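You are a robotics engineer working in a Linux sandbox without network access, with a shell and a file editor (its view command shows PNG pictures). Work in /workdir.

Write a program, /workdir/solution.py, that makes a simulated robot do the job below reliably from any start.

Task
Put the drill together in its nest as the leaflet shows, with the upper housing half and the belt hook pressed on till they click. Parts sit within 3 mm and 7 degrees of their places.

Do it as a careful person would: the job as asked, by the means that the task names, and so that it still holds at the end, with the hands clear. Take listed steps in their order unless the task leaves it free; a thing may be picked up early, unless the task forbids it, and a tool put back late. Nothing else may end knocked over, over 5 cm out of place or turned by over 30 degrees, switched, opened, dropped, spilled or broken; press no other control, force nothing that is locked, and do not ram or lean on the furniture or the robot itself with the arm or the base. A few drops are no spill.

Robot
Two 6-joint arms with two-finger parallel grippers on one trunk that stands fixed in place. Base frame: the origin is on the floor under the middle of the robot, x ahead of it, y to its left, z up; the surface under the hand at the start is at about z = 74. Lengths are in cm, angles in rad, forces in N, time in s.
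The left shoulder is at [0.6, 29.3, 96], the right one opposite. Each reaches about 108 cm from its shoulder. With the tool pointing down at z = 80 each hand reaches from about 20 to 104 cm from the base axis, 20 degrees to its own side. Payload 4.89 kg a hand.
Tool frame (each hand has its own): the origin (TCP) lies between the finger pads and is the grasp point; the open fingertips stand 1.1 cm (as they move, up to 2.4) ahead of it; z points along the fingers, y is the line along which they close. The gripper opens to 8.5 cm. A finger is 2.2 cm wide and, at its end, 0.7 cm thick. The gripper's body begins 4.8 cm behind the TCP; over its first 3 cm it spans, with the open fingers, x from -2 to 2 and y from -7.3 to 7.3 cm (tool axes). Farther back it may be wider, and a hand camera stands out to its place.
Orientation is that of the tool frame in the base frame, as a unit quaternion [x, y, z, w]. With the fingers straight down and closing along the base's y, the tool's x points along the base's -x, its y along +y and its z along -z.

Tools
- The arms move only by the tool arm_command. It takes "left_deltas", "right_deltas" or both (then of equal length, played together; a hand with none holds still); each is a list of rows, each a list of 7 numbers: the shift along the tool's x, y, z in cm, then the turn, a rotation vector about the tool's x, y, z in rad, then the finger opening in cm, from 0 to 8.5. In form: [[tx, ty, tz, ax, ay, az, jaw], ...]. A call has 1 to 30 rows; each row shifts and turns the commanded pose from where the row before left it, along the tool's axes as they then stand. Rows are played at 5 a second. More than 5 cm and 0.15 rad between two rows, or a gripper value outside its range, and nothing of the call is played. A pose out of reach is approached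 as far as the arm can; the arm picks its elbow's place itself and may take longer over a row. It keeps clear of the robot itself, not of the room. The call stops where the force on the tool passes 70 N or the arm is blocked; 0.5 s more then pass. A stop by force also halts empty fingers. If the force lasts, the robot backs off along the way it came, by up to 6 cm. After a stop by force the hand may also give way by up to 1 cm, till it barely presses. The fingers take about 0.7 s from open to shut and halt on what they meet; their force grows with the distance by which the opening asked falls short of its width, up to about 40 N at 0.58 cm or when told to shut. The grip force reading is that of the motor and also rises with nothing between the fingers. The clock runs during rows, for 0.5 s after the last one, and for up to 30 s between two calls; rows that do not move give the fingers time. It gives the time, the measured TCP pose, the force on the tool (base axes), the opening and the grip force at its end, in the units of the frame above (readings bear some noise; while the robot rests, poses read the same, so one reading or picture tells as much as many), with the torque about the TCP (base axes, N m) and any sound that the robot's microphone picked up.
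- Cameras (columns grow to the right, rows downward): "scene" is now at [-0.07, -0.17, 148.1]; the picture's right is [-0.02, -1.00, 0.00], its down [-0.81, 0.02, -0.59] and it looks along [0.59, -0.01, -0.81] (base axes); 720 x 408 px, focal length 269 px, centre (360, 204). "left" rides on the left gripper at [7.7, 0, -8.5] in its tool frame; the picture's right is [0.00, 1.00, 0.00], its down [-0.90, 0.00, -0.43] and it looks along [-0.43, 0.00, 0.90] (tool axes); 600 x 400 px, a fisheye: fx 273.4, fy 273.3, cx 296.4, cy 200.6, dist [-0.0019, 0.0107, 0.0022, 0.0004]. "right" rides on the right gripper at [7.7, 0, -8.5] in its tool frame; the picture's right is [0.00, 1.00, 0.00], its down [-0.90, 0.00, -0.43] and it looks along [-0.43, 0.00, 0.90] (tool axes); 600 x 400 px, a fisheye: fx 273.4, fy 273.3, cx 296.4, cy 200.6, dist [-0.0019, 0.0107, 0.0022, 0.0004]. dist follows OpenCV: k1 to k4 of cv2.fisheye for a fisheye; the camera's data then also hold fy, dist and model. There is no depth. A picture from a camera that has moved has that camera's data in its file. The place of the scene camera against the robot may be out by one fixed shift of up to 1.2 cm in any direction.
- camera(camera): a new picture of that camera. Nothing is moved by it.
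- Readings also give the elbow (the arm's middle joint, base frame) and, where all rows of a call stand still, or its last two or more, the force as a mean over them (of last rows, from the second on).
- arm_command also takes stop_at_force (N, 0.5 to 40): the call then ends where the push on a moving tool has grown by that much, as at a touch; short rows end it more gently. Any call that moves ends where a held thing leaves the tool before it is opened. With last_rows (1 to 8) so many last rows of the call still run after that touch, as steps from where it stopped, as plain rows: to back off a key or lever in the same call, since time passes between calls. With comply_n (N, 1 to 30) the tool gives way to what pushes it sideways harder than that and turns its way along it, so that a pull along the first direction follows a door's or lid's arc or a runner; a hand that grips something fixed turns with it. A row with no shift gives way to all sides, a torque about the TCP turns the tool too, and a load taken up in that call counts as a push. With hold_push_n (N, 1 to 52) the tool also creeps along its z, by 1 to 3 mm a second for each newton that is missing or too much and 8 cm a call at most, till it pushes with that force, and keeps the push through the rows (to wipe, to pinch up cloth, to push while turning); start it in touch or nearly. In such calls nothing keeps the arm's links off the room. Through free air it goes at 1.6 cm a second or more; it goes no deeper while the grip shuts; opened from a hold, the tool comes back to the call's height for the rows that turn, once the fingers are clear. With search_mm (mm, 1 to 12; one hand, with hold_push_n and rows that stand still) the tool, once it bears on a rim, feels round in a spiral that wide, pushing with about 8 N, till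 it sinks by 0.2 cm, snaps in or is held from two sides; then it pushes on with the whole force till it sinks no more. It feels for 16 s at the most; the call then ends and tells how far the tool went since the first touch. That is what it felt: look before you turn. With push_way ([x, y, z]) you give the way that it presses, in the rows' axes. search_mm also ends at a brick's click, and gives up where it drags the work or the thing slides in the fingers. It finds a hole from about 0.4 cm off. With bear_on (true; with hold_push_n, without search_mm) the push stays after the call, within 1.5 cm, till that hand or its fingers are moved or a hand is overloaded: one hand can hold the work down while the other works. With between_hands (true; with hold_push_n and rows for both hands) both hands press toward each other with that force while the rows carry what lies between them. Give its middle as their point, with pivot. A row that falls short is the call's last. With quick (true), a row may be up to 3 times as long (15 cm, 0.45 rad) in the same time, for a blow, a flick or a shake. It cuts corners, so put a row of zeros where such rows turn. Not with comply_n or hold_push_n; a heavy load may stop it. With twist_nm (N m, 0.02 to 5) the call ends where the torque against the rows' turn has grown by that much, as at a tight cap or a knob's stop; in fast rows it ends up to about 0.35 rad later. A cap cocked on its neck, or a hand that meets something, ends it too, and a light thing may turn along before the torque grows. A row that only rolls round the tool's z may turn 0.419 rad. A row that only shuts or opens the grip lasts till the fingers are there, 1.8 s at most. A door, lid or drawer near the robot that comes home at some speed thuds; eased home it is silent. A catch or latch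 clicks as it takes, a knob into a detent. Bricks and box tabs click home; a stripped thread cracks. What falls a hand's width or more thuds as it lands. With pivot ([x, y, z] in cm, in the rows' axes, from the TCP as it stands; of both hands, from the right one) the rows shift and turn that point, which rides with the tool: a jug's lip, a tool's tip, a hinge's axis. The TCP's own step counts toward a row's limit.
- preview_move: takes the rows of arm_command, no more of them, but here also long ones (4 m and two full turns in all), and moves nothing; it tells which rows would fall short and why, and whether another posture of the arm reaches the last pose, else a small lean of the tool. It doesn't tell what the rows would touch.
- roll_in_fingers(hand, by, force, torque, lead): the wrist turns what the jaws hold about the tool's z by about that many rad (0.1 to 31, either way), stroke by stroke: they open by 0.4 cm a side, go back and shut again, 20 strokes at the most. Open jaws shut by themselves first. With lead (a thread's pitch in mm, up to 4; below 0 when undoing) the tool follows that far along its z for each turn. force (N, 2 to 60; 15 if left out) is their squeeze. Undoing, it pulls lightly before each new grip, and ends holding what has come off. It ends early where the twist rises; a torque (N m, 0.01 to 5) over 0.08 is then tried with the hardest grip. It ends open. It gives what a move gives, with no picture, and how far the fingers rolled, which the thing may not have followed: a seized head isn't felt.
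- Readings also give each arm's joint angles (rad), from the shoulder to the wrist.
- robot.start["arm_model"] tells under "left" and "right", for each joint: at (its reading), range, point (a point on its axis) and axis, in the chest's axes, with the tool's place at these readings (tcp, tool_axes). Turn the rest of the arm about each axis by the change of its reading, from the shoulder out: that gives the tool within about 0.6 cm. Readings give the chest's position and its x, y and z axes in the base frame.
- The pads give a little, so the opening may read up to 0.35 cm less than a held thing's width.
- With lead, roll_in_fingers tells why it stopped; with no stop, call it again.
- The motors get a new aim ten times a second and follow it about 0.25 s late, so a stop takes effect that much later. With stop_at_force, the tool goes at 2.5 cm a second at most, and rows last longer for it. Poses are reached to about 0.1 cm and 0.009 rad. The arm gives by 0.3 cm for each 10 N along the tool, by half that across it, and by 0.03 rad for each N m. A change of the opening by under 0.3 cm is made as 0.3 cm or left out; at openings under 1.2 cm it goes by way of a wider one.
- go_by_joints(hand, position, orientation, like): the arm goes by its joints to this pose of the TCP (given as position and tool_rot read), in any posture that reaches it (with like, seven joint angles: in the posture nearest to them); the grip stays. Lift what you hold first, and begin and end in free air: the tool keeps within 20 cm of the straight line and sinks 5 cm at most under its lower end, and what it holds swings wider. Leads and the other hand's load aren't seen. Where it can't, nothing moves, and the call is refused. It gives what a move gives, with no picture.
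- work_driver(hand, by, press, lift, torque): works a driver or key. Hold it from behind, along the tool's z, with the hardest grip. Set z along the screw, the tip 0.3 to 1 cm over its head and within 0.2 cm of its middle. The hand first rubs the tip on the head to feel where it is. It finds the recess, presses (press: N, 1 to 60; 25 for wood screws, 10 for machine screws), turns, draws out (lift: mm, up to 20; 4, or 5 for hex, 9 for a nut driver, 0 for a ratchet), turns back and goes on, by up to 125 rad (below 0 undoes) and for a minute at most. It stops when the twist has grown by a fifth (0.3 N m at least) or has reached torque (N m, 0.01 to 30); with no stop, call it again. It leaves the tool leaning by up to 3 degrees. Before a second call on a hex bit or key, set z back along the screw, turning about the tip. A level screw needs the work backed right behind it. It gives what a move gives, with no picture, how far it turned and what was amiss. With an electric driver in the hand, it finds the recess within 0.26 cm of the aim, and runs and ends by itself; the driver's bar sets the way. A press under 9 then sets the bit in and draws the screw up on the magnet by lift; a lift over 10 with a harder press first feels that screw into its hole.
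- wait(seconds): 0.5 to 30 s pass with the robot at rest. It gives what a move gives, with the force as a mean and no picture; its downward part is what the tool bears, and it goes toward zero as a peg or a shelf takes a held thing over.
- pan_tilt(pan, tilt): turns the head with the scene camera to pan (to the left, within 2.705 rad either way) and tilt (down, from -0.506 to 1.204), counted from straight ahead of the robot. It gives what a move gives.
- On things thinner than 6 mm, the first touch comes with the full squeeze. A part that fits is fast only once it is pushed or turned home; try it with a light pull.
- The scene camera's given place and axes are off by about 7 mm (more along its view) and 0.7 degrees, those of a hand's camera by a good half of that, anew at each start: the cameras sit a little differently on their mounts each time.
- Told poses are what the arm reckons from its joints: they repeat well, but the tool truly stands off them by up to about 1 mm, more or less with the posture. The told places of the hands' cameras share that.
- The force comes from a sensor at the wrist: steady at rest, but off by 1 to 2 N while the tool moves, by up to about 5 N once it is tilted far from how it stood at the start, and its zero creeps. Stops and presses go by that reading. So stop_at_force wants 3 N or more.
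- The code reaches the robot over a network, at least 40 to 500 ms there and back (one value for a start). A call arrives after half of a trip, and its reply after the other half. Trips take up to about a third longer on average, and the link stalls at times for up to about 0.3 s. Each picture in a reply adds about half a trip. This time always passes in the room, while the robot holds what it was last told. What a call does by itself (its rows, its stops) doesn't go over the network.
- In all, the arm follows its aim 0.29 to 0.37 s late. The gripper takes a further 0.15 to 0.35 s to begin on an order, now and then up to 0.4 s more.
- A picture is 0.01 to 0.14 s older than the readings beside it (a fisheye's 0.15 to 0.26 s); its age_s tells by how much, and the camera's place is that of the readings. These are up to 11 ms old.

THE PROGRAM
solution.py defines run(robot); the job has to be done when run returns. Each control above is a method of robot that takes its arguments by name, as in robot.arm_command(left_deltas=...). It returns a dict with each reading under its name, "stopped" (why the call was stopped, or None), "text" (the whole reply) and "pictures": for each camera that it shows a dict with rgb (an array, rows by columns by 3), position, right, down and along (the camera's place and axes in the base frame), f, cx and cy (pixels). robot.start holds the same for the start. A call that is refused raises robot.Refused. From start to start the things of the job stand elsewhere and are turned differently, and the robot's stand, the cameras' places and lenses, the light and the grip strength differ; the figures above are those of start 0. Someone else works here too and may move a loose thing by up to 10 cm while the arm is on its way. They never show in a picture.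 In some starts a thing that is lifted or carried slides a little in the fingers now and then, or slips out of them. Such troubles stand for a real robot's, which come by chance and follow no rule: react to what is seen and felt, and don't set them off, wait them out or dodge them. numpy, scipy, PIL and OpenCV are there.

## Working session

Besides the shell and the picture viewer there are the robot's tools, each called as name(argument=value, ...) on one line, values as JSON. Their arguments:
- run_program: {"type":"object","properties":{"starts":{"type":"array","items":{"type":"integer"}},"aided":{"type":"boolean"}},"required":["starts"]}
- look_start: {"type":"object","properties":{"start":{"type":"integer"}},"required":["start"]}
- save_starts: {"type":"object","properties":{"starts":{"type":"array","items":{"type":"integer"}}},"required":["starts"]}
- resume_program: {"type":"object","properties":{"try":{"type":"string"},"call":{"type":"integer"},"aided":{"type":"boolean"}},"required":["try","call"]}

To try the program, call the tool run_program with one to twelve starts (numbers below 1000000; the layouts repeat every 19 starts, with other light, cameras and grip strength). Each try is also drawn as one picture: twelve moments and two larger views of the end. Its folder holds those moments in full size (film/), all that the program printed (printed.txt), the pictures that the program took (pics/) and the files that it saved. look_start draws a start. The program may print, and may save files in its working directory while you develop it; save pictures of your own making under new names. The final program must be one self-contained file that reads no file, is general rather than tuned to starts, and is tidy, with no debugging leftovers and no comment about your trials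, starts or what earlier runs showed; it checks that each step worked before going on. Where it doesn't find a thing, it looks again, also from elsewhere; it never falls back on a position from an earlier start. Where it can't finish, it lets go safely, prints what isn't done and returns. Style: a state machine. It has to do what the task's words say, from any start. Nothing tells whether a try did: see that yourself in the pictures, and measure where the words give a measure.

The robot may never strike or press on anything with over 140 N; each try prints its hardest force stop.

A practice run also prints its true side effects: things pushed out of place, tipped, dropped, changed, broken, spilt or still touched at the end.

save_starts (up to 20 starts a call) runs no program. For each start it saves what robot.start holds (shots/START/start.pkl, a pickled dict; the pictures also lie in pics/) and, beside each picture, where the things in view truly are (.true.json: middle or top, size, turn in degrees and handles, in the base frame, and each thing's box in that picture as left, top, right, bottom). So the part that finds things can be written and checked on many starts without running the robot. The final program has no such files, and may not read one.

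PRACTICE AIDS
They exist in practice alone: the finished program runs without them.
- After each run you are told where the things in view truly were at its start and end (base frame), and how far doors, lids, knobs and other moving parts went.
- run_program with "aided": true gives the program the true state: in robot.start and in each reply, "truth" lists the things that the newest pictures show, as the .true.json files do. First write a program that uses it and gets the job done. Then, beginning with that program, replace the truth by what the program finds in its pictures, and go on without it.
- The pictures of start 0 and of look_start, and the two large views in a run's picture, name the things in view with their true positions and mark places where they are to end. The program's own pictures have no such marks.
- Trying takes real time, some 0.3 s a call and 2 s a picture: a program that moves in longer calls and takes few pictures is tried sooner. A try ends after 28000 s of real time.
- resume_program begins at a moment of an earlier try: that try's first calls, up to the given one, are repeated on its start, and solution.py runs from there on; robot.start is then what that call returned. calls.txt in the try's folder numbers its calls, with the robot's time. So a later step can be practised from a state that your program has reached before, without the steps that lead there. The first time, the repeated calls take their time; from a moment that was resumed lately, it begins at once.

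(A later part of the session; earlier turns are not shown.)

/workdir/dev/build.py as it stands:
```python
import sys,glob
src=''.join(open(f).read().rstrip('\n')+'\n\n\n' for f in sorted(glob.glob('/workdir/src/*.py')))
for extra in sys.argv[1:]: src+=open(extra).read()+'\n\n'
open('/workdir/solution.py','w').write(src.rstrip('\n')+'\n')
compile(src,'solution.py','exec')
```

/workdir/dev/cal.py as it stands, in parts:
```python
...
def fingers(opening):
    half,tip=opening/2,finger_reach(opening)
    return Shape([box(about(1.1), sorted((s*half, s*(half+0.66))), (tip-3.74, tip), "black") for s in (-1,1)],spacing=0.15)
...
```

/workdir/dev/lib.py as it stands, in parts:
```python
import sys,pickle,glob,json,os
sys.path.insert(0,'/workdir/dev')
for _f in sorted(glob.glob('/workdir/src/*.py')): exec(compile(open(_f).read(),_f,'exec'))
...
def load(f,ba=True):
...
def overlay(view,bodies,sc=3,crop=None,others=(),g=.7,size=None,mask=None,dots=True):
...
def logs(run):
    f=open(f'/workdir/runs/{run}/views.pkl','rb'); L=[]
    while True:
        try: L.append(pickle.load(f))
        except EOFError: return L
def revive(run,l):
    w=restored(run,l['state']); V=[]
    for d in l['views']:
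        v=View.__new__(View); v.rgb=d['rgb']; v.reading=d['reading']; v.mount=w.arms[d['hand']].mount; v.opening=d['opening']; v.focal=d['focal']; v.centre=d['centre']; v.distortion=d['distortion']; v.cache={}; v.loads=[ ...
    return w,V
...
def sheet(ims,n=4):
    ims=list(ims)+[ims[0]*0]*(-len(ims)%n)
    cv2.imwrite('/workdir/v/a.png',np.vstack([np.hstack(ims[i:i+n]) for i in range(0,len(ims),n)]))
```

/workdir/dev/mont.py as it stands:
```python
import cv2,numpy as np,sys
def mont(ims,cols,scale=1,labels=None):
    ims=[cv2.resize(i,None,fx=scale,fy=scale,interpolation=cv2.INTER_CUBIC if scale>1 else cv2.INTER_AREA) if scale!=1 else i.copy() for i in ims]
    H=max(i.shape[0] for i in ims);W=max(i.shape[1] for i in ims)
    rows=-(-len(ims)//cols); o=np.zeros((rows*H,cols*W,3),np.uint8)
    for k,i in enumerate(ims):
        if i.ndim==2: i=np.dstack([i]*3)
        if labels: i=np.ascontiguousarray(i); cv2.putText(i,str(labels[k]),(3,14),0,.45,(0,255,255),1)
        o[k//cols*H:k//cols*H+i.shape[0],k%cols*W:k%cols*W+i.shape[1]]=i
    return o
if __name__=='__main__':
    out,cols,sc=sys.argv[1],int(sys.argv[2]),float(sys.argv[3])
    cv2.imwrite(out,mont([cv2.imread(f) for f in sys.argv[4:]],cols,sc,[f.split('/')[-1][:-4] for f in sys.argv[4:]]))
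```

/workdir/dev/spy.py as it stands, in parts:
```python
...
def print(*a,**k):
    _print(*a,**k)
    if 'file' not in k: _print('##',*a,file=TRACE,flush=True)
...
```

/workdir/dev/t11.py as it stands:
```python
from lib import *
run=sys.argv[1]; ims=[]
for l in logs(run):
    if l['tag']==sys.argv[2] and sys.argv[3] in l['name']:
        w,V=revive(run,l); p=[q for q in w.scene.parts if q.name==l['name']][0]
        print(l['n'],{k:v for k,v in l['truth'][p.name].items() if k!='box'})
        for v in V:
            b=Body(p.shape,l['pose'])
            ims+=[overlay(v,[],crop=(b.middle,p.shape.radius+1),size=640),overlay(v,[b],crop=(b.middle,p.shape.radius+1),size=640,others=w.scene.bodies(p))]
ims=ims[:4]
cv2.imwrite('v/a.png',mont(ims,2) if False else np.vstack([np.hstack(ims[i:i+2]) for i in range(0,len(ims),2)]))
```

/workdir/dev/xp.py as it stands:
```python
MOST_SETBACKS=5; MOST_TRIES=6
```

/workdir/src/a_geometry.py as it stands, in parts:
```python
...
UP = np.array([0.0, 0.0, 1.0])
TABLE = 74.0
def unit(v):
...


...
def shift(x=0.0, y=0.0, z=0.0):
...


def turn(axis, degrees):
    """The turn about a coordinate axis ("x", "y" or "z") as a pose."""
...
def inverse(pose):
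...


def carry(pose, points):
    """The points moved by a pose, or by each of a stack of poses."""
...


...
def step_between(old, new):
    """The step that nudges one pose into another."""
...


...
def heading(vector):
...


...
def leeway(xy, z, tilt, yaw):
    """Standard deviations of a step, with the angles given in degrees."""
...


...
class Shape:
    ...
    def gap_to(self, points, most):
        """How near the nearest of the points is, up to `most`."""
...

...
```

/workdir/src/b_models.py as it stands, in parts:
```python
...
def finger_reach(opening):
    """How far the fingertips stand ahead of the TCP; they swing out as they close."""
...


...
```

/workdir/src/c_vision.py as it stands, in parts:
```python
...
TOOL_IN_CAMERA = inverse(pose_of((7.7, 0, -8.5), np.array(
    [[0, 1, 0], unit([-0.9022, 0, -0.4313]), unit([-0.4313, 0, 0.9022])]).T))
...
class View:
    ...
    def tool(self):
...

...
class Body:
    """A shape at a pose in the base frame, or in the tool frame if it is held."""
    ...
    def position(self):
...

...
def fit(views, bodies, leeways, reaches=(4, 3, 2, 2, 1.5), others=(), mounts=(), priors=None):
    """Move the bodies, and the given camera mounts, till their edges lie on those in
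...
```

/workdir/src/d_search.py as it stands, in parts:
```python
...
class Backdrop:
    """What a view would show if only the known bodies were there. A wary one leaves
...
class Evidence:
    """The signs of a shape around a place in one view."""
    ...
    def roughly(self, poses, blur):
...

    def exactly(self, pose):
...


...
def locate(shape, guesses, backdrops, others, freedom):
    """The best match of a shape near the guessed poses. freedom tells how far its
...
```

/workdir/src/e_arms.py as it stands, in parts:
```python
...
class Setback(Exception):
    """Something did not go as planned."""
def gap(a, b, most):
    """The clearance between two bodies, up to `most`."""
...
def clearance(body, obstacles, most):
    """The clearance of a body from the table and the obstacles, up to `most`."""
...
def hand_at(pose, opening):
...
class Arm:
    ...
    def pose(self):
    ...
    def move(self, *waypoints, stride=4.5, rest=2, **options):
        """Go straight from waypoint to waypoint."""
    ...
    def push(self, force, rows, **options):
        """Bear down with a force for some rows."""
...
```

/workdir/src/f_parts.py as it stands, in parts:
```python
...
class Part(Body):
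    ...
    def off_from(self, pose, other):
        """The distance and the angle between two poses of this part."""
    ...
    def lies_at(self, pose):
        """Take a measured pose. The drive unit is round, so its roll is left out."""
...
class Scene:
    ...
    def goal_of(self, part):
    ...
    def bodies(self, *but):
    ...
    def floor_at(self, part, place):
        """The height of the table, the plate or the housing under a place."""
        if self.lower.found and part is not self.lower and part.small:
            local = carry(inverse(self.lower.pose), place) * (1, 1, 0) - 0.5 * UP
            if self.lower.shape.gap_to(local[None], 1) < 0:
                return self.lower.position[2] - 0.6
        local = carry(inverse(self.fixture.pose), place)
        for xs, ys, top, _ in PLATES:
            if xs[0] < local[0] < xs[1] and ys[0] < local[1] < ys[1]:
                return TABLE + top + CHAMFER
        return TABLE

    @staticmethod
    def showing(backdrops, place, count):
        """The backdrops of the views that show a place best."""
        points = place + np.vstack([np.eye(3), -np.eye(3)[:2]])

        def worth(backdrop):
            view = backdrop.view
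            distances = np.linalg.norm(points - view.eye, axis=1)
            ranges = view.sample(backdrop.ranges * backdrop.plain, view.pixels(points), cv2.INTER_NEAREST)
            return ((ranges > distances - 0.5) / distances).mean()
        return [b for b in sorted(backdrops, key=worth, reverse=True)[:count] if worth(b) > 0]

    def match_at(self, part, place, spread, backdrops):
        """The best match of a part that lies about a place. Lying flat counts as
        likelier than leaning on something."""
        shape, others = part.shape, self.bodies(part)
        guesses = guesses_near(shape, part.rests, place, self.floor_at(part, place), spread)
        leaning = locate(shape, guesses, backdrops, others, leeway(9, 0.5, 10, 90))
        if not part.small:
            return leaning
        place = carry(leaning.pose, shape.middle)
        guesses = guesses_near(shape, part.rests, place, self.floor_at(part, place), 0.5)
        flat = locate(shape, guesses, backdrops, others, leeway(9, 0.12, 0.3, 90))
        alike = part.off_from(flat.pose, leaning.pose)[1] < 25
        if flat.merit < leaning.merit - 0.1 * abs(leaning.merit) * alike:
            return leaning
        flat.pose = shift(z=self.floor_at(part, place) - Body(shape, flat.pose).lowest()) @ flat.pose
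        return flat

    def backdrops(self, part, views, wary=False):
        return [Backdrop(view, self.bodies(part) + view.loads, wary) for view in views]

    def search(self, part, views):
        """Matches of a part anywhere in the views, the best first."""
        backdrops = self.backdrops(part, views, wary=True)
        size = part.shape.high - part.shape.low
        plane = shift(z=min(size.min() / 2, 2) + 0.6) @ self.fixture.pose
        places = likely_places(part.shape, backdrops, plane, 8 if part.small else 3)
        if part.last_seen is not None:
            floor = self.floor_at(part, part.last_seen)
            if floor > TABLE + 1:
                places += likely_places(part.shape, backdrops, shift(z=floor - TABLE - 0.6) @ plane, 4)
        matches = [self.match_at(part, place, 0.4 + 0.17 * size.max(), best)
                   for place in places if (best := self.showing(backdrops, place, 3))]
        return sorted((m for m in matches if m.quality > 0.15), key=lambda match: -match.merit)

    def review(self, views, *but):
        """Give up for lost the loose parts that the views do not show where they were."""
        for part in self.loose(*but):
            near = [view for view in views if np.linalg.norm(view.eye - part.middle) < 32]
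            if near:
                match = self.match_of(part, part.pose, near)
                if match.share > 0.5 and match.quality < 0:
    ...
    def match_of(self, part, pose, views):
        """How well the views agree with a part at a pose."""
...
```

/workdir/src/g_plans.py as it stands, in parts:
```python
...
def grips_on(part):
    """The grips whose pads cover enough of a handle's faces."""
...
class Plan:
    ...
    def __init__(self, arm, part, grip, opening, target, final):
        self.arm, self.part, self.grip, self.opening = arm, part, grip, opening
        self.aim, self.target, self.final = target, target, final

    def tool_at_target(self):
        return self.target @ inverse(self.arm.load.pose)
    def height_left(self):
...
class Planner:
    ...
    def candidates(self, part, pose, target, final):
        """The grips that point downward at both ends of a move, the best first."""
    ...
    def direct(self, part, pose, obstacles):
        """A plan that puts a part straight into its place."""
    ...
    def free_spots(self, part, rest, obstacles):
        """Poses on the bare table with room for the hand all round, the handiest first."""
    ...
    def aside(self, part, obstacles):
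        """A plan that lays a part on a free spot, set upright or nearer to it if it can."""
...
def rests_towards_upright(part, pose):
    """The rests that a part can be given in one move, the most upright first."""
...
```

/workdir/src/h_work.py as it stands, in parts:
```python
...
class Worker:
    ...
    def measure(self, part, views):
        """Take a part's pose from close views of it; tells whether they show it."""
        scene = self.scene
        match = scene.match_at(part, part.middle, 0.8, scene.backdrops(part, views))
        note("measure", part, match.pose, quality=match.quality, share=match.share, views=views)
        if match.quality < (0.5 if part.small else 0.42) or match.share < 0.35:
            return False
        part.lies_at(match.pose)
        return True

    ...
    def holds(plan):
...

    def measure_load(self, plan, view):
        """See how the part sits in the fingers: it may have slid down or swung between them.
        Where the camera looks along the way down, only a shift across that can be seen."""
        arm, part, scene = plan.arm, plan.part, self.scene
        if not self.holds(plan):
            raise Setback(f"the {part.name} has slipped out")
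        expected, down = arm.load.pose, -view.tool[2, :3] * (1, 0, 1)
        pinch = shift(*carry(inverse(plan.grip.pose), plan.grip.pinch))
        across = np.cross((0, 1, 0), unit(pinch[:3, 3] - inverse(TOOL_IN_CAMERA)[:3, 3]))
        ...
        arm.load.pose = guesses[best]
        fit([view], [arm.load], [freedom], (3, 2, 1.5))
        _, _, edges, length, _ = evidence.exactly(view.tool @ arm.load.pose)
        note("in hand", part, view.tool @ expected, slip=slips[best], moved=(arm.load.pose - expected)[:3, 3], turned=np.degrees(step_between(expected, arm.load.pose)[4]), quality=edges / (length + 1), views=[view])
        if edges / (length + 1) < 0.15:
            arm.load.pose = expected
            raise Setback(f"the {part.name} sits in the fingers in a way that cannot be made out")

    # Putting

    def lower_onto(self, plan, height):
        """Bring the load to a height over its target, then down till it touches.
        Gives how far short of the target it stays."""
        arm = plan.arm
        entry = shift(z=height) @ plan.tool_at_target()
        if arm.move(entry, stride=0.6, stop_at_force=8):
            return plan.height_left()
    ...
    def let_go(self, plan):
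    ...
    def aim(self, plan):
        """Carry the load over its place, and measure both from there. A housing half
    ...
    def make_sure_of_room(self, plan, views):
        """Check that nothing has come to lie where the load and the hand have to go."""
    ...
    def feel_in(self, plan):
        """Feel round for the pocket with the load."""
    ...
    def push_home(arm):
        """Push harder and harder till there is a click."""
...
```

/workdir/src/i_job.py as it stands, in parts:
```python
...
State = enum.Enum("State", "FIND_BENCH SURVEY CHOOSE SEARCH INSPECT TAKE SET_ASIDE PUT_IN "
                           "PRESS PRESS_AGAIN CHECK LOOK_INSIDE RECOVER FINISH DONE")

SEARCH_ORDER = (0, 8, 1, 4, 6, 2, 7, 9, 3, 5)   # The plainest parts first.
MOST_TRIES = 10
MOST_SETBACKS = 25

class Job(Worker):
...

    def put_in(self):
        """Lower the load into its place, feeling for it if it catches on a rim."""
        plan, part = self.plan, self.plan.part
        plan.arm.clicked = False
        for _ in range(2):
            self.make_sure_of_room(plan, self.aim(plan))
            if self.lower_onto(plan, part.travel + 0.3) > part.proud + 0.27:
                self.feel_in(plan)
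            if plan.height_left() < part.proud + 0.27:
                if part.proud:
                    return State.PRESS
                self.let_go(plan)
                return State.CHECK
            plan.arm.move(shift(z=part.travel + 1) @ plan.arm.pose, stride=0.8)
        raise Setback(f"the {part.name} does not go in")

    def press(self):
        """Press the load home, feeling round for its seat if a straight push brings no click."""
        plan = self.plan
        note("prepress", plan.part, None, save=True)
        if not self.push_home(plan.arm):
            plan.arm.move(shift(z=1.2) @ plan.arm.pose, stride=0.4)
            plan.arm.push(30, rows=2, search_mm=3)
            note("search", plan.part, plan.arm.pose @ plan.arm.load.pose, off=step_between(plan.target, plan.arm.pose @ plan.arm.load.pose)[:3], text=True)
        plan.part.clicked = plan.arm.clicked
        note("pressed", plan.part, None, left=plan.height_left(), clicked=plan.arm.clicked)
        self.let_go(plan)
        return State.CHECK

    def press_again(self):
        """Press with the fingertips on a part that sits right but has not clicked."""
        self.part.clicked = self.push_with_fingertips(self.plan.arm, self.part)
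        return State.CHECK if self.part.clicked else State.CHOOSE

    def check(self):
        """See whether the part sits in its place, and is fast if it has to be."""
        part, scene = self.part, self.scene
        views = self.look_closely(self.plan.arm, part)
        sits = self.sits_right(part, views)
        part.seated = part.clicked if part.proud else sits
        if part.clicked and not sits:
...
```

View /workdir/v/a.png

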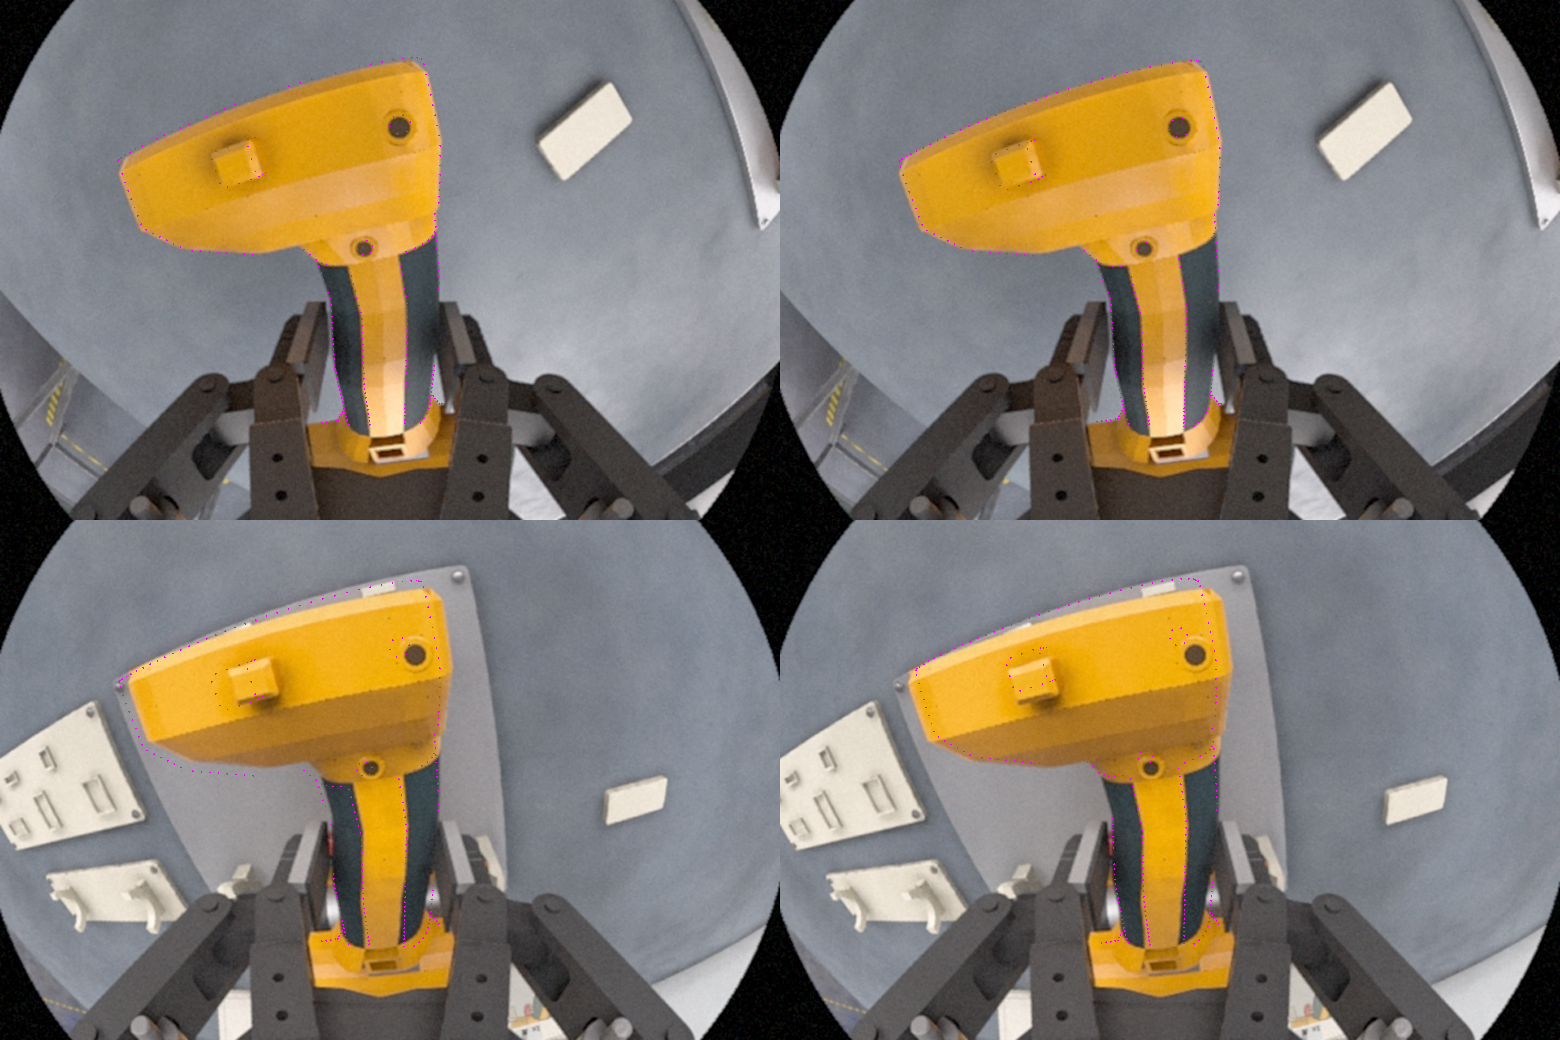

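```bash
cd /workdir; export OMP_NUM_THREADS=1 OPENBLAS_NUM_THREADS=1; cat > dev/t23.py <<'EOF'
from lib import *
import time
for f in sorted(glob.glob('runs/02*/views.pkl')+glob.glob('runs/019*/views.pkl')):
  run=f.split('/')[1]
  for l in logs(run):
    if l['tag']=='in hand' and 'housing' in l['name']:
        w,V=revive(run,l); v=V[0]; p=w.plan.part; g=w.plan.grip; t=l['truth'][p.name]
        e=inverse(v.tool)@l['pose']; old=w.plan.arm.load.pose
        ev=Evidence(Backdrop(v,[]),p.shape,carry(v.tool@e,p.shape.middle),p.shape.radius+2)
        q=lambda x:(lambda r:r[2]/(r[3]+1))(ev.exactly(v.tool@x))
        t0=time.time()
        pinch=shift(*carry(inverse(g.pose),g.pinch))
        G=np.array([shift(z=s)@pinch@turn('y',a)@turn('z',b)@inverse(pinch)@e for s in (0,.4,.8) for a in range(-30,31,3) for b in (-5,0,5)])
        m=locate(p.shape,v.tool@G,[Backdrop(v,w.scene.bodies(p))],[],leeway(.3,.3,3,3))
        new=inverse(v.tool)@m.pose
        H=shift(*g.pinch); d=step_between(e@H,new@H)
        f=lambda x:f"{(carry(v.tool@x,p.shape.middle)-t['centre']).round(2)} y{(heading((v.tool@x)[:3,0])-t['yaw']+180)%360-180:.1f} t{np.degrees(np.arccos((v.tool@x)[2,2].clip(-1,1))):.1f} q{q(x):.2f}"
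        print(run[:3],l['n'],p.name[:2],f"w{v.opening:.2f} T{t['tilt']}",'old',f(old),'| new',f(new),d[:3].round(2),np.degrees(d[3:]).round(1),f"{time.time()-t0:.1f}s")
EOF
python dev/t23.py
```

```text
019 57 lo w4.28 T1 old [ 0.01 -0.13 -0.08] y-0.1 t0.6 q0.41 | new [ 0.   -0.01 -0.07] y0.0 t1.0 q0.69 [0.02 0.14 0.04] [ 1.2 -0.  -0.1] 0.4s
019 59 lo w4.28 T1 old [-0.02 -0.11 -0.03] y-0.3 t0.3 q0.39 | new [-0.03  0.01 -0.02] y-0.2 t1.3 q0.67 [ 0.02  0.14 -0.01] [ 1.1  0.3 -0.1] 0.4s
021 79 lo w4.29 T6 old [-0.07 -0.28 -0.25] y-0.6 t5.4 q0.43 | new [-0.09 -0.15 -0.02] y-0.6 t6.1 q0.66 [0.01 0.14 0.06] [ 1.  -0.2  0.1] 0.4s
021 81 lo w4.29 T1 old [-0.18 -0.2  -0.24] y-0.0 t0.5 q0.42 | new [-0.15 -0.1   0.03] y-0.0 t0.9 q0.66 [ 0.02  0.13 -0.2 ] [ 0.8 -0.8  0.1] 0.4s
022 309 up w4.26 T0 old [ 0.05 -0.3  -0.37] y-0.1 t2.5 q0.35 | new [ 0.31 -0.27 -0.3 ] y-0.7 t3.0 q0.57 [-0.39  0.17  0.43] [-2.4 -1.8  0.7] 0.4s
022 313 up w4.26 T2 old [-0.05 -0.22 -0.37] y0.0 t0.4 q0.34 | new [-0.02 -0.12 -0.07] y-0.4 t2.7 q0.73 [-0.11  0.15 -0.23] [-0.8 -2.8  0.5] 0.4s
023 58 lo w4.28 T0 old [-0.    0.01 -0.02] y-0.2 t0.2 q0.64 | new [ 0.02  0.08 -0.03] y-0.2 t3.3 q0.59 [-0.02  0.01  0.03] [-2.9 -0.5  0.1] 0.4s
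023 60 lo w4.28 T0 old [ 0.    0.03 -0.03] y-0.2 t0.0 q0.63 | new [ 0.01  0.01 -0.04] y-0.2 t0.3 q0.63 [-0.01 -0.    0.02] [ 0.4 -0.2  0. ] 0.4s
023 33 lo w4.29 T3 old [0.17 0.11 0.  ] y-0.1 t2.7 q0.68 | new [-0.09  0.22 -0.08] y1.0 t11.6 q0.39 [ 0.01 -0.12  0.59] [  7.6 -11.4  -1.4] 0.4s
023 35 lo w4.29 T1 old [ 0.03  0.11 -0.07] y-0.2 t0.7 q0.64 | new [ 0.03  0.1  -0.07] y-0.2 t1.0 q0.64 [0.01 0.   0.04] [ 0.5 -0.2 -0. ] 0.4s
024 35 lo w4.29 T3 old [ 0.07 -0.04  0.06] y0.2 t2.9 q0.70 | new [ 0.26 -0.05 -0.32] y0.2 t7.6 q0.54 [0.02 0.02 0.25] [-2.6  4.4 -0.3] 0.4s
024 37 lo w4.29 T0 old [-0.05 -0.02  0.03] y-0.1 t0.2 q0.65 | new [-0.06 -0.01  0.02] y-0.1 t0.5 q0.65 [0.01 0.   0.02] [-0.3  0.2 -0. ] 0.4s
024 301 up w4.25 T0 old [-0.05 -0.   -0.04] y-0.4 t0.5 q0.78 | new [-0.05  0.02 -0.05] y-0.4 t0.6 q0.77 [-0.09 -0.01  0.08] [-0.9 -0.5  0.1] 0.4s
024 305 up w4.14 T1 old [0.03 0.07 0.1 ] y2.8 t3.8 q0.30 | new [ 0.15 -0.08 -0.07] y-0.1 t0.9 q0.72 [-0.07 -0.02  0.37] [-0.5  0.9  2.9] 0.4s
024 379 up w4.29 T4 old [ 0.12 -0.08 -0.05] y-0.5 t3.9 q0.77 | new [ 0.12 -0.1  -0.08] y-0.6 t3.1 q0.74 [-0.04  0.   -0.09] [-1.   0.3  0. ] 0.4s
024 381 up w4.29 T0 old [ 0.02 -0.18 -0.13] y0.4 t0.1 q0.77 | new [ 0.02 -0.18 -0.12] y0.4 t0.1 q0.77 [-0.01  0.    0.  ] [-0.1 -0.1 -0.1] 0.5s
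```

```bash
cd /workdir; export OMP_NUM_THREADS=1 OPENBLAS_NUM_THREADS=1; ls runs/024_start55/state_4* runs/024_start55/state_39*; tail -22 runs/024_start55/trace.txt | cut -c1-200; python dev/t11.py 024_start55 measure gear | tail -2;  cat > dev/t24.py <<'EOF'
from lib import *
run='024_start55'
l=[l for l in logs(run) if l['tag']=='measure' and 'gear' in l['name']][-1]
w,V=revive(run,l); S=w.scene; P=w.planner; p=S.parts[6]; p.lies_at(l['pose']); ob=S.bodies(p)
print(inverse(S.goal_of(p))@p.pose)
sheet([overlay(v,b,crop=(p.middle,3.5),size=500,others=ob) for v in V for b in ([],[p])],4)
L=lambda t:round(np.degrees(np.arccos(-t[2,2].clip(-1,1))))
for rest in rests_towards_upright(p,p.pose):
    spots=next(P.free_spots(p,rest,ob)); print(rest[2,:3])
    C=P.candidates(p,p.pose,spots[0],False); print(len(C)); R=[]
    for wv,g in C:
        a=p.pose@g.pose
        R.append((round(clearance(hand_at(a,g.width),ob,1),2),round(clearance(hand_at(a,g.width+.8),ob,1),2),round(wv,2),g.width,L(a),L(spots[0]@g.pose)))
    for r in sorted(R,reverse=True)[:8]: print(r)
EOF
python dev/t24.py
```

```text
runs/024_start55/state_396.pkl
runs/024_start55/state_40.pkl
runs/024_start55/state_400.pkl
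runs/024_start55/state_440.pkl
runs/024_start55/state_445.pkl
runs/024_start55/state_450.pkl
runs/024_start55/state_49.pkl
392 seat speed off=[-0.03 -0.06  0.09] angle=0.78 q=0.74 q2=0.74 | e-t[ 0.05 -0.06  0.1 ] t0
392 seat motor off=[-0.01 -0.04  0.07] angle=1.00 q=0.73 q2=0.73 | e-t[-0.02 -0.02  0.04] t0
392 seat termina off=[-0.05  0.08  0.07] angle=0.89 q=0.68 q2=0.68 | e-t[ 0.1  -0.03  0.07] t0
392 seat lamp off=[ 0.04 -0.01  0.01] angle=0.62 q=0.43 q2=0.43 | e-t[ 0.11 -0.01  0.01] t0
392 seat gear off=[0.24 0.24 0.46] angle=31.26 q=0.24 q2=0.71 | e-t[-0.03 -0.08  0.16] t31
396 seat gear off=[0.22 0.23 0.43] angle=29.18 q=0.09 q2=0.64 | e-t[-0.05 -0.04  0.13] t31
396 seat reversi off=[ 0.02 -0.06 -0.01] angle=0.48 q=0.48 q2=0.48 | e-t[ 0.05 -0.01 -0.01] t1
396 choose gear
400 measure gear quality=0.36 share=0.62 | e-t[-0.   -0.69 -2.24] t31
400 choose gear
408 measure gear quality=0.41 share=0.98 | e-t[ 0.15 -0.04  0.28] t31
413 measure gear quality=0.05 share=0.00 | e-t[-33.59 -10.12  -4.64] t31
436 measure gear quality=0.32 share=0.72 | e-t[-20.8    3.05  -4.05] t31
440 measure gear quality=0.56 share=0.51 | e-t[ 0.57 -0.36 -4.19] t31
440 choose gear
445 measure gear quality=0.75 share=0.46 | e-t[ 0.13 -1.23 -3.93] t31
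## INSPECT: there is no way to take the gear selector
445 choose gear
450 measure gear quality=0.49 share=0.50 | e-t[-0.2   0.1  -2.58] t31
450 choose gear
## Not done: gear selector, upper housing half, belt hook.
PROF survey=[8, 45, 18, 8] inspect=[130, 217, 69, 30] take=[21, 195, 117, 16] put_in=[3, 193, 91, 10] check=[1, 73, 36, 18] set_aside=[1, 42, 20, 2] look_inside=[6, 37, 16, 8] press=[0, 45, 9, 0] reco
445 {'name': 'gear selector', 'centre': [75.2, 6.8, 79.1], 'size': [2.4, 0.9, 1.8], 'yaw': -82.0, 'tilt': 31, 'foot_top_z': [77.7, 80.5]}
450 {'name': 'gear selector', 'centre': [75.2, 6.8, 79.1], 'size': [2.4, 0.9, 1.8], 'yaw': -82.0, 'tilt': 31, 'foot_top_z': [77.7, 80.5]}
[[ 0.982 -0.063 -0.178  0.064]
 [ 0.149  0.838  0.525  0.066]
 [ 0.116 -0.542  0.832 -2.279]
 [ 0.     0.     0.     1.   ]]
[ 0.    -0.052  0.999]
1032
(np.float64(-0.01), np.float64(-0.75), np.float64(-2.75), np.float64(0.9), 39, 30)
(np.float64(-0.01), np.float64(-0.75), np.float64(-2.75), np.float64(0.9), 39, 30)
(np.float64(-0.01), np.float64(-0.84), np.float64(-3.83), np.float64(0.9), 59, 60)
(np.float64(-0.01), np.float64(-0.84), np.float64(-3.83), np.float64(0.9), 59, 60)
(np.float64(-0.02), np.float64(-0.62), np.float64(-3.91), np.float64(0.9), 48, 45)
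(np.float64(-0.02), np.float64(-0.62), np.float64(-3.91), np.float64(0.9), 48, 45)
(np.float64(-0.04), np.float64(-0.85), np.float64(-3.21), np.float64(0.9), 39, 15)
(np.float64(-0.04), np.float64(-0.85), np.float64(-3.21), np.float64(0.9), 39, 15)
[ 0.    -0.766  0.643]
526
(np.float64(-0.01), np.float64(-0.0), np.float64(-2.73), np.float64(2.35), 7, 20)
(np.float64(-0.01), np.float64(-0.0), np.float64(-2.73), np.float64(2.35), 7, 20)
(np.float64(-0.02), np.float64(-1.26), np.float64(-1.92), np.float64(2.35), 14, 5)
(np.float64(-0.02), np.float64(-1.26), np.float64(-1.92), np.float64(2.35), 14, 5)
(np.float64(-0.02), np.float64(-1.39), np.float64(-3.74), np.float64(2.35), 42, 25)
(np.float64(-0.02), np.float64(-1.39), np.float64(-3.74), np.float64(2.35), 42, 25)
(np.float64(-0.04), np.float64(-0.01), np.float64(-2.68), np.float64(2.35), 28, 10)
(np.float64(-0.04), np.float64(-0.01), np.float64(-2.68), np.float64(2.35), 28, 10)
```

View /workdir/v/a.png

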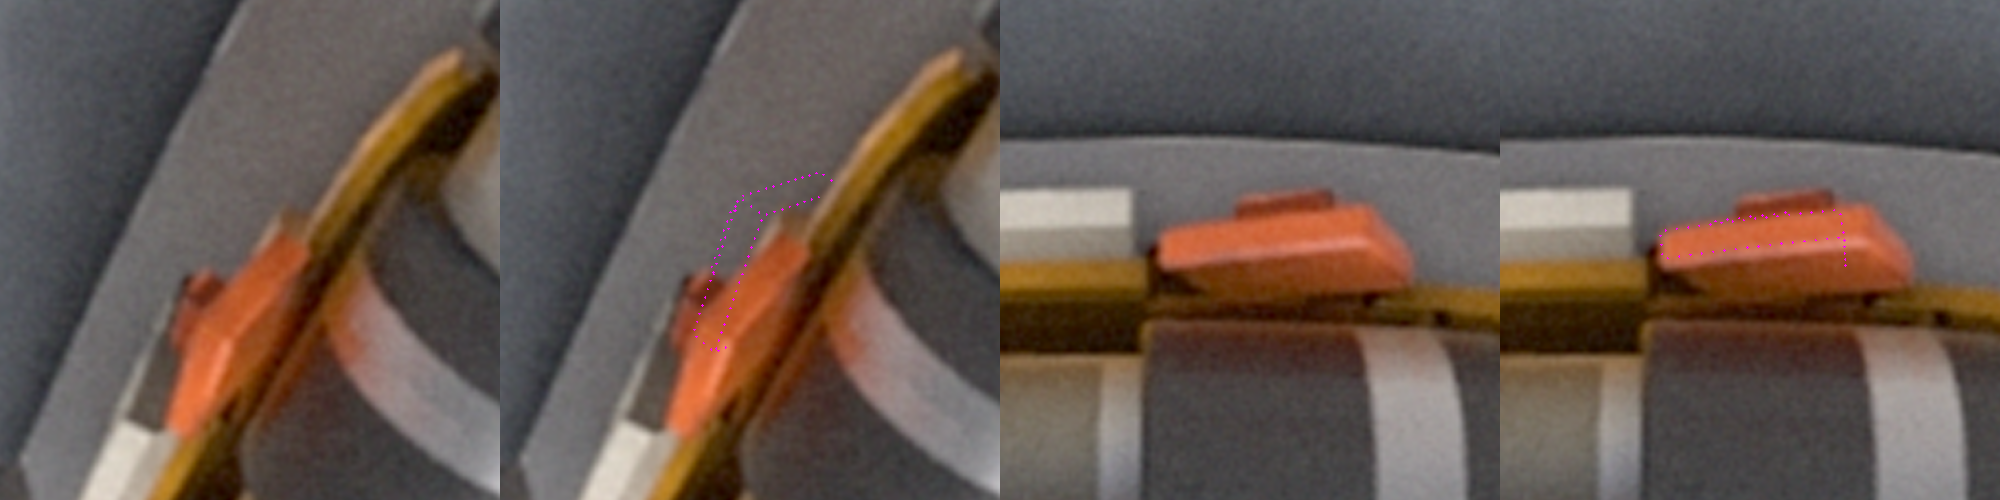

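```bash
cd /workdir; cat > dev/ed.py <<'EOF'
def sub(f,a,b):
    f='/workdir/src/'+f if '/' not in f else f
    s=open(f).read(); assert s.count(a)==1,(f,a,s.count(a)); open(f,'w').write(s.replace(a,b))
def cut(f,start,end,new):
    f='/workdir/src/'+f
    s=open(f).read(); i=s.index(start); j=s.index(end,i+1) if end else len(s); open(f,'w').write(s[:i]+new+s[j:])
EOF
python - <<'EOF'
import sys; sys.path.insert(0,'/workdir/dev')
from ed import *
sub('f_parts.py','''            local = carry(inverse(self.lower.pose), place) * (1, 1, 0) - 0.5 * UP
            if self.lower.shape.gap_to(local[None], 1) < 0:
''','''            x, y, z = carry(inverse(self.lower.pose), place)
            if self.lower.shape.gap_to(np.array([(x, y, -0.5)]), 2) < (1 if z > -2 else 0):
''')
sub('f_parts.py','''        leaning = locate(shape, guesses, backdrops, others, leeway(9, 0.5, 10, 90))
''','''        if part.found:
            guesses = np.concatenate([guesses, [part.pose]])
        leaning = locate(shape, guesses, backdrops, others, leeway(9, 0.5, 10, 90))
''')
cut('h_work.py','    def measure_load(','    # Putting','''    @staticmethod
    def slips(plan, view):
        """The way in which a load slides, pairs of slide and swing, and its poses after
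        them. Where the camera looks along the way down, only a shift across that shows."""
        pinch = shift(*carry(inverse(plan.grip.pose), plan.grip.pinch))
        down = -view.tool[2, :3] * (1, 0, 1)
        across = np.cross((0, 1, 0), unit(pinch[:3, 3] - inverse(TOOL_IN_CAMERA)[:3, 3]))
        way = down if abs(down @ across) > 0.35 else across
        depth = 2 * (finger_reach(plan.grip.width) - pinch[2, 3])
        slips = np.array(list(itertools.product(np.arange(-0.4, depth + 0.2, 0.05), range(-60, 61, 2))))
        return way, slips, np.array([shift(*slide * way) @ pinch @ turn("y", swing) @ inverse(pinch)
                                     for slide, swing in slips]) @ plan.arm.load.pose

    def measure_load(self, plan, view):
        """See how the part sits in the fingers. It may have slid down or swung between
        them, and a housing half may have twisted as well."""
        load, part, scene = plan.arm.load, plan.part, self.scene
        if not self.holds(plan):
            raise Setback(f"the {part.name} has slipped out")
        evidence = Evidence(Backdrop(view, []), part.shape, carry(view.tool, load.middle), part.shape.radius + 2)

        def agreement(pose):
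            _, _, edges, length, _ = evidence.exactly(view.tool @ pose)
            return edges / (length + 1)

        way, slips, guesses = self.slips(plan, view)
        _, _, edges, length, _ = evidence.roughly(view.tool @ guesses, 0.05)
        merits = edges / (length + 1) - 0.03 * np.hypot(slips[:, 0] / 0.3, slips[:, 1] / 5) ** 0.7
        best = np.argmax(merits - 0.2 * part.small * (slips[:, 1] != 0))
        if part.small:
            freedom = np.r_[0.005 + 0.1 * abs(way), np.radians([0.2, 1.5 if slips[best, 1] else 0.1, 0.2])]
        else:
            freedom = np.r_[0.03 + 0.1 * abs(way), np.radians([0.5, 1.5, 0.5])]
        seen, least = Body(part.shape, guesses[best], held=True), 0.15
        fit([view], [seen], [freedom], (3, 2, 1.5))
        if part in (scene.lower, scene.upper):
            twisted = inverse(view.tool) @ locate(part.shape, view.tool @ guesses[::7], scene.backdrops(part, [view], False),
                                                  [], leeway(0.3, 0.3, 3, 3)).pose
            seen.pose, least = twisted if agreement(twisted) > agreement(seen.pose) + 0.08 else seen.pose, 0.45
        note("in hand", part, view.tool @ seen.pose, slip=slips[best], moved=(seen.pose - load.pose)[:3, 3], turned=np.degrees(step_between(load.pose, seen.pose)[3:]).round(1), quality=agreement(seen.pose), views=[view])
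        if agreement(seen.pose) < least:
            raise Setback(f"the {part.name} sits in the fingers in a way that cannot be made out")
        load.pose = seen.pose

''')
sub('h_work.py','scene.backdrops(part, [view], False),','[Backdrop(view, scene.bodies())],')
sub('g_plans.py','''        self.aim, self.target, self.final = target, target, final
''','''        self.aim, self.target, self.final = target, target, final
        self.misses = 0
''')
cut('i_job.py','    def put_in(','    def press_again(','''    def put_in(self):
        """Lower the load into its place, feeling for it if it catches on a rim. The upper
        half could knock other parts that way, so it is first aimed anew."""
        plan, part = self.plan, self.plan.part
        plan.arm.clicked = False
        self.make_sure_of_room(plan, self.aim(plan))
        caught = self.lower_onto(plan, part.travel + 0.3) > part.proud + 0.27
        if caught and (plan.misses or part is not self.scene.upper):
            self.feel_in(plan)
        if plan.height_left() > part.proud + 0.27:
            return State.LIFT_OUT
        if part.proud:
            return State.PRESS
        self.let_go(plan)
        return State.CHECK

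    def lift_out(self):
        """Raise a load that has not gone in."""
        plan = self.plan
        plan.arm.move(shift(z=plan.part.travel + 1) @ plan.arm.pose, stride=0.4)
        plan.misses += 1
        if plan.misses > MOST_MISSES:
            raise Setback(f"the {plan.part.name} does not go in")
        return State.PUT_IN

    def press(self):
        """Press the load home, feeling round for its seat if a straight push brings no click."""
        plan = self.plan
        note("prepress", plan.part, None, save=True)
        if not self.push_home(plan.arm):
            plan.arm.move(shift(z=1.2) @ plan.arm.pose, stride=0.4)
            plan.arm.push(30, rows=2, search_mm=3)
            note("search", plan.part, plan.arm.pose @ plan.arm.load.pose, off=step_between(plan.target, plan.arm.pose @ plan.arm.load.pose)[:3], text=True)
        plan.part.clicked = plan.arm.clicked
        note("pressed", plan.part, None, left=plan.height_left(), clicked=plan.arm.clicked)
        if not plan.part.clicked and plan.height_left() > plan.part.proud / 2:
            return State.LIFT_OUT
        self.let_go(plan)
        return State.CHECK

''')
sub('i_job.py','''"PRESS PRESS_AGAIN CHECK''','''"LIFT_OUT PRESS PRESS_AGAIN CHECK''')
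sub('i_job.py','MOST_TRIES = 10\n','MOST_MISSES = 2\nMOST_TRIES = 10\n')
EOF
export OMP_NUM_THREADS=1 OPENBLAS_NUM_THREADS=1; cat > dev/t24.py <<'EOF'
from lib import *
run='024_start55'
def note(tag,part,pose,views=None,**k): print(tag,{a:np.round(b,2) for a,b in k.items()},(carry(pose,part.shape.middle)-l['truth'][part.name]['centre']).round(2),round(heading(pose[:3,0]),1),l['truth'][part.name]['yaw'])
for l in logs(run):
    if l['tag']=='in hand' and l['n'] in (301,305,35):
        w,V=revive(run,l); a=w.plan.arm; a.load.pose=inverse(V[0].tool)@l['pose']; w.holds=lambda p:True
        w.measure_load(w.plan,V[0])
    if l['tag']=='measure' and l['n'] in (400,408):
        w,V=revive(run,l); S=w.scene; P=w.planner; p=S.parts[6]; print(w.measure(p,V)); ob=S.bodies(p)
        for f in (P.direct(p,p.pose,ob),P.aside(p,ob)): print(f and (f.grip.width,f.grip.worth,(p.pose@f.grip.pose)[:3,2],f.opening))
EOF
python dev/t24.py
```

```text
False
None
None
False
None
None
```

```bash
cd /workdir; export OMP_NUM_THREADS=1 OPENBLAS_NUM_THREADS=1; sed -i 's/^for l in logs(run):/import lib; lib.note=note\nfor l in logs(run):/' dev/t24.py; python dev/t24.py
```

```text
in hand {'slip': array([-0.,  0.]), 'moved': array([-0.01, -0.02,  0.03]), 'turned': array([-0.1, -0.1, -0. ]), 'quality': np.float32(0.7)} [ 0.07 -0.04  0.06] 132.2 132.0
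in hand {'slip': array([0.05, 0.  ]), 'moved': array([-0.04, -0.02,  0.07]), 'turned': array([-0.3,  0.3,  0.1]), 'quality': np.float32(0.78)} [-0.05 -0.   -0.04] 59.6 60.0
in hand {'slip': array([ 0.4, -4. ]), 'moved': array([-0.  , -0.11,  0.4 ]), 'turned': array([-0.4,  1. ,  2.9]), 'quality': np.float32(0.73)} [ 0.15 -0.08 -0.07] -93.0 -93.0
measure {'quality': np.float64(0.49), 'share': np.float64(1.0)} [-0.02 -0.07  0.14] -84.2 -82.0
False
None
None
measure {'quality': np.float64(0.41), 'share': np.float64(0.98)} [ 0.15 -0.04  0.28] 22.5 -82.0
False
None
None
```

```bash
cd /workdir; export OMP_NUM_THREADS=1 OPENBLAS_NUM_THREADS=1; cat > dev/t24.py <<'EOF'
from lib import *
run='024_start55'
L=lambda t:round(np.degrees(np.arccos(-t[2,2].clip(-1,1))))
good=[l for l in logs(run) if l['tag']=='seat' and l['n']==396 and 'gear' in l['name']][0]['pose']
for l in logs(run):
    if l['tag']=='measure' and l['n'] in (400,408):
        w,V=revive(run,l); S=w.scene; P=w.planner; p=S.parts[6]; ob=S.bodies(p); B=S.backdrops(p,V); p.lies_at(good)
        def show(n,m): print(n,round(m.quality,2),round(m.merit,2),round(m.share,2),(carry(m.pose,p.shape.middle)-l['truth'][p.name]['centre']).round(2),np.round(p.off_from(m.pose,good),2))
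        show('good',S.match_of(p,good,V))
        show('only',locate(p.shape,good[None],B,ob,leeway(9,.5,10,90)))
        b=Body(p.shape,good); fit(V,[b],[leeway(.3,.3,6,6)],(4,3,2,2,1.5),ob); show('fit',S.match_of(p,b.pose,V))
        show('all',S.match_at(p,p.middle,.8,B))
p.lies_at(good)
for f in (P.direct(p,p.pose,ob),P.aside(p,ob)): print(f and (f.grip.width,f.grip.worth,(p.pose@f.grip.pose)[:3,2],f.opening))
for rest in rests_towards_upright(p,p.pose):
    spots=next(P.free_spots(p,rest,ob)); print(rest[2,:3])
    C=P.candidates(p,p.pose,spots[0],False); print(len(C)); R=[]
    for wv,g in C:
        a=p.pose@g.pose
        R.append((round(clearance(hand_at(a,g.width),ob,1),2),round(clearance(hand_at(a,g.width+.8),ob,1),2),round(wv,2),g.width,L(a),L(spots[0]@g.pose)))
    for r in sorted(R,reverse=True,key=lambda r:min(r[:2]))[:10:2]: print(np.array(r))
EOF
python dev/t24.py
```

```text
good 0.48 1.68 1.0 [-0.05 -0.04  0.13] [0. 0.]
only 0.49 1.73 1.0 [-0.02 -0.07  0.13] [0.04 2.91]
fit 0.49 1.74 1.0 [-0.03 -0.07  0.13] [0.04 1.91]
all 0.49 1.75 1.0 [-0.02 -0.07  0.14] [0.04 3.3 ]
good 0.49 1.78 1.0 [-0.05 -0.04  0.13] [0. 0.]
only 0.52 1.84 1.0 [-0.06 -0.05  0.15] [0.03 2.03]
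fit 0.52 1.86 1.0 [-0.07 -0.04  0.16] [0.05 1.29]
all 0.53 1.89 1.0 [-0.05 -0.05  0.16] [0.03 2.92]
None
None
[ 0.    -0.052  0.999]
1194
[ 0.05  0.04 -3.62  2.35 27.   27.  ]
[-0.02 -0.   -2.86  2.35 36.   42.  ]
[-0.02 -0.01 -3.86  2.35 48.   57.  ]
[-0.   -0.04 -2.95  2.35 48.   57.  ]
[-0.02 -0.05 -2.75  2.35 29.    3.  ]
```

```bash
cd /workdir; export OMP_NUM_THREADS=1 OPENBLAS_NUM_THREADS=1; cat >> dev/t24.py <<'EOF'
print((inverse(S.goal_of(p))@p.pose).round(2)); print([(o.name,o.position.round(1)) for o in ob])
R=[]
for g in grips_on(p):
    a=p.pose@g.pose
    if L(a)<50 and g.width>2 and a[0,0]>0:
        gs=[gap(hand_at(a,g.width+.4),o,1) for o in ob]
        R.append((round(min(gs),2),ob[np.argmin(gs)].name,L(a),round(g.worth,1),carry(inverse(S.goal_of(p))@a,(0,0,finger_reach(g.width))).round(2),(inverse(S.goal_of(p))@a)[:3,2].round(2)))
R.sort(key=lambda r:-r[0])
for r in R[:8]: print(r)
EOF
python dev/t24.py | tail -14
```

```text
[-0.02 -0.05 -2.75  2.35 29.    3.  ]
[[ 0.91 -0.02 -0.42  0.2 ]
 [ 0.13  0.96  0.23  0.23]
 [ 0.4  -0.26  0.88  0.43]
 [ 0.    0.    0.    1.  ]]
[('nest', array([64.5,  8. , 74. ])), ('leaflet', array([97.2,  4.7, 74.2])), ('lower housing half', array([65.1,  8.8, 78.8])), ('drive unit', array([71.9,  3.2, 78.8])), ('speed trigger', array([66.7,  8.4, 78.9])), ('motor controller', array([62.3, 10.5, 78.9])), ('terminal block', array([56.4,  9.5, 78.9])), ('lamp module', array([56.6,  5.9, 78.8])), ('reversing bar', array([68.9,  9.2, 78.8])), ('upper housing half', array([41.6,  1.8, 74. ])), ('belt hook', array([49.6, 42.3, 74.7]))]
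(np.float64(0.05), 'nest', 27, np.float64(-2.8), array([-0.21,  0.81,  1.17]), array([ 0.36,  0.28, -0.89]))
(np.float64(-0.05), 'drive unit', 27, np.float64(-2.6), array([-0.14,  0.52,  1.1 ]), array([ 0.36,  0.28, -0.89]))
(np.float64(-0.06), 'nest', 27, np.float64(-2.3), array([-0.17,  0.84,  1.06]), array([ 0.36,  0.28, -0.89]))
(np.float64(-0.07), 'drive unit', 36, np.float64(-2.9), array([-0.24,  0.62,  1.28]), array([ 0.28,  0.52, -0.81]))
(np.float64(-0.07), 'drive unit', 36, np.float64(-2.3), array([-0.2 ,  0.68,  1.18]), array([ 0.28,  0.52, -0.81]))
(np.float64(-0.08), 'nest', 27, np.float64(-2.1), array([-0.1 ,  0.56,  1.  ]), array([ 0.36,  0.28, -0.89]))
(np.float64(-0.1), 'nest', 24, np.float64(-2.3), array([-0.07,  0.39,  0.98]), array([ 0.4 ,  0.03, -0.91]))
(np.float64(-0.11), 'nest', 24, np.float64(-2.4), array([-0.11,  0.69,  0.98]), array([ 0.4 ,  0.03, -0.91]))
```

```bash
cd /workdir; python - <<'EOF'
import sys; sys.path.insert(0,'/workdir/dev')
from ed import *
sub('h_work.py','''        if match.quality < (0.5 if part.small else 0.42) or match.share < 0.35:
''','''        on_housing = carry(match.pose, part.shape.middle)[2] > TABLE + 4
        if match.quality < (0.35 if on_housing else 0.5 if part.small else 0.42) or match.share < 0.35:
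''')
EOF
python dev/build.py dev/spy.py dev/xp.py
```

```text
(no output)
```

run_program(starts=[31,20], aided=true)

```text
start 31: the program ran to its end; ended at 1051 s after 451 calls; force stops 0; side effects: none; picture: runs/025_start31/film.png
truly, at the start (base frame, cm): lower housing half middle [55.6, 16.0, 75.9], turned -60.0 degrees; drive unit middle [47.4, -13.9, 76.5], turned 88.0 degrees; speed trigger middle [62.8, -49.1, 74.9], turned -35.0 degrees; motor controller middle [71.8, -5.3, 75.7], turned 56.0 degrees; terminal block middle [78.3, -26.1, 76.0], turned -51.0 degrees; lamp module middle [57.0, -34.6, 74.7], turned 83.0 degrees; gear selector middle [87.2, -12.7, 74.5], turned -36.0 degrees; reversing bar middle [61.5, -38.5, 77.4], turned -90.0 degrees; upper housing half middle [58.7, 39.8, 76.3], turned 90.0 degrees; belt hook middle [72.6, 29.3, 74.7], turned 11.0 degrees
truly, at the end (base frame, cm): lower housing half middle [69.9, 3.7, 77.1], turned -90.0 degrees; drive unit middle [76.8, -1.6, 78.8], turned -90.0 degrees; speed trigger middle [71.6, 3.3, 78.8], turned -90.0 degrees; terminal block middle [61.2, 4.3, 78.8], turned 90.0 degrees; reversing bar middle [73.8, 4.1, 78.8], turned -90.0 degrees; upper housing half middle [69.8, 3.7, 81.1], turned -90.0 degrees; belt hook middle [63.1, 3.7, 83.5], turned -90.0 degrees
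lower housing half: in place
drive unit: in place
TAKE: the fingers did not close on the speed trigger
TAKE: the speed trigger did not come up
speed trigger: in place
motor controller: in place
terminal block: in place
lamp module: in place
gear selector: in place
reversing bar: in place
upper housing half: in place
belt hook: in place
The drill is put together.

start 20: the program ran to its end; ended at 827 s after 362 calls; force stops 0; side effects: none; picture: runs/025_start20/film.png
truly, at the start (base frame, cm): lower housing half middle [79.4, 28.0, 76.3], turned -90.0 degrees; drive unit middle [70.6, -3.4, 77.3], turned -176.0 degrees; speed trigger middle [84.8, -5.5, 75.7], turned 128.0 degrees; motor controller middle [69.0, -11.6, 75.5], turned -51.0 degrees; terminal block middle [81.2, -18.3, 74.6], turned 69.0 degrees; lamp module middle [82.0, 9.4, 75.7], turned 35.0 degrees; gear selector middle [77.1, -20.6, 75.1], turned -6.0 degrees; reversing bar middle [71.5, -33.5, 77.4], turned -90.0 degrees; upper housing half middle [83.8, 47.6, 76.3], turned -119.0 degrees; belt hook middle [58.6, 16.8, 74.7], turned 10.0 degrees
truly, at the end (base frame, cm): lower housing half middle [79.9, 8.8, 77.1], turned -90.0 degrees; drive unit middle [86.8, 3.5, 78.8], turned -90.0 degrees; speed trigger middle [81.5, 8.5, 78.8], turned -90.0 degrees; motor controller middle [77.2, 10.5, 78.9], turned -90.0 degrees; terminal block middle [71.2, 9.5, 78.8], turned 90.0 degrees; lamp module middle [71.4, 5.9, 78.8], turned 90.0 degrees; gear selector middle [53.5, -1.0, 74.9], turned -136.0 degrees; upper housing half middle [83.8, 47.6, 76.3], turned -119.0 degrees; belt hook middle [58.6, 16.8, 74.7], turned 10.0 degrees
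lower housing half: in place
drive unit: in place
speed trigger: in place
motor controller: in place
terminal block: in place
lamp module: in place
SET_ASIDE: the right arm did not arrive: stopped in row 21 (right hand): the held thing left the tool; the commanded pose is now the measured one
TAKE: the gear selector did not come up
Not done: gear selector, reversing bar, upper housing half, belt hook.
```

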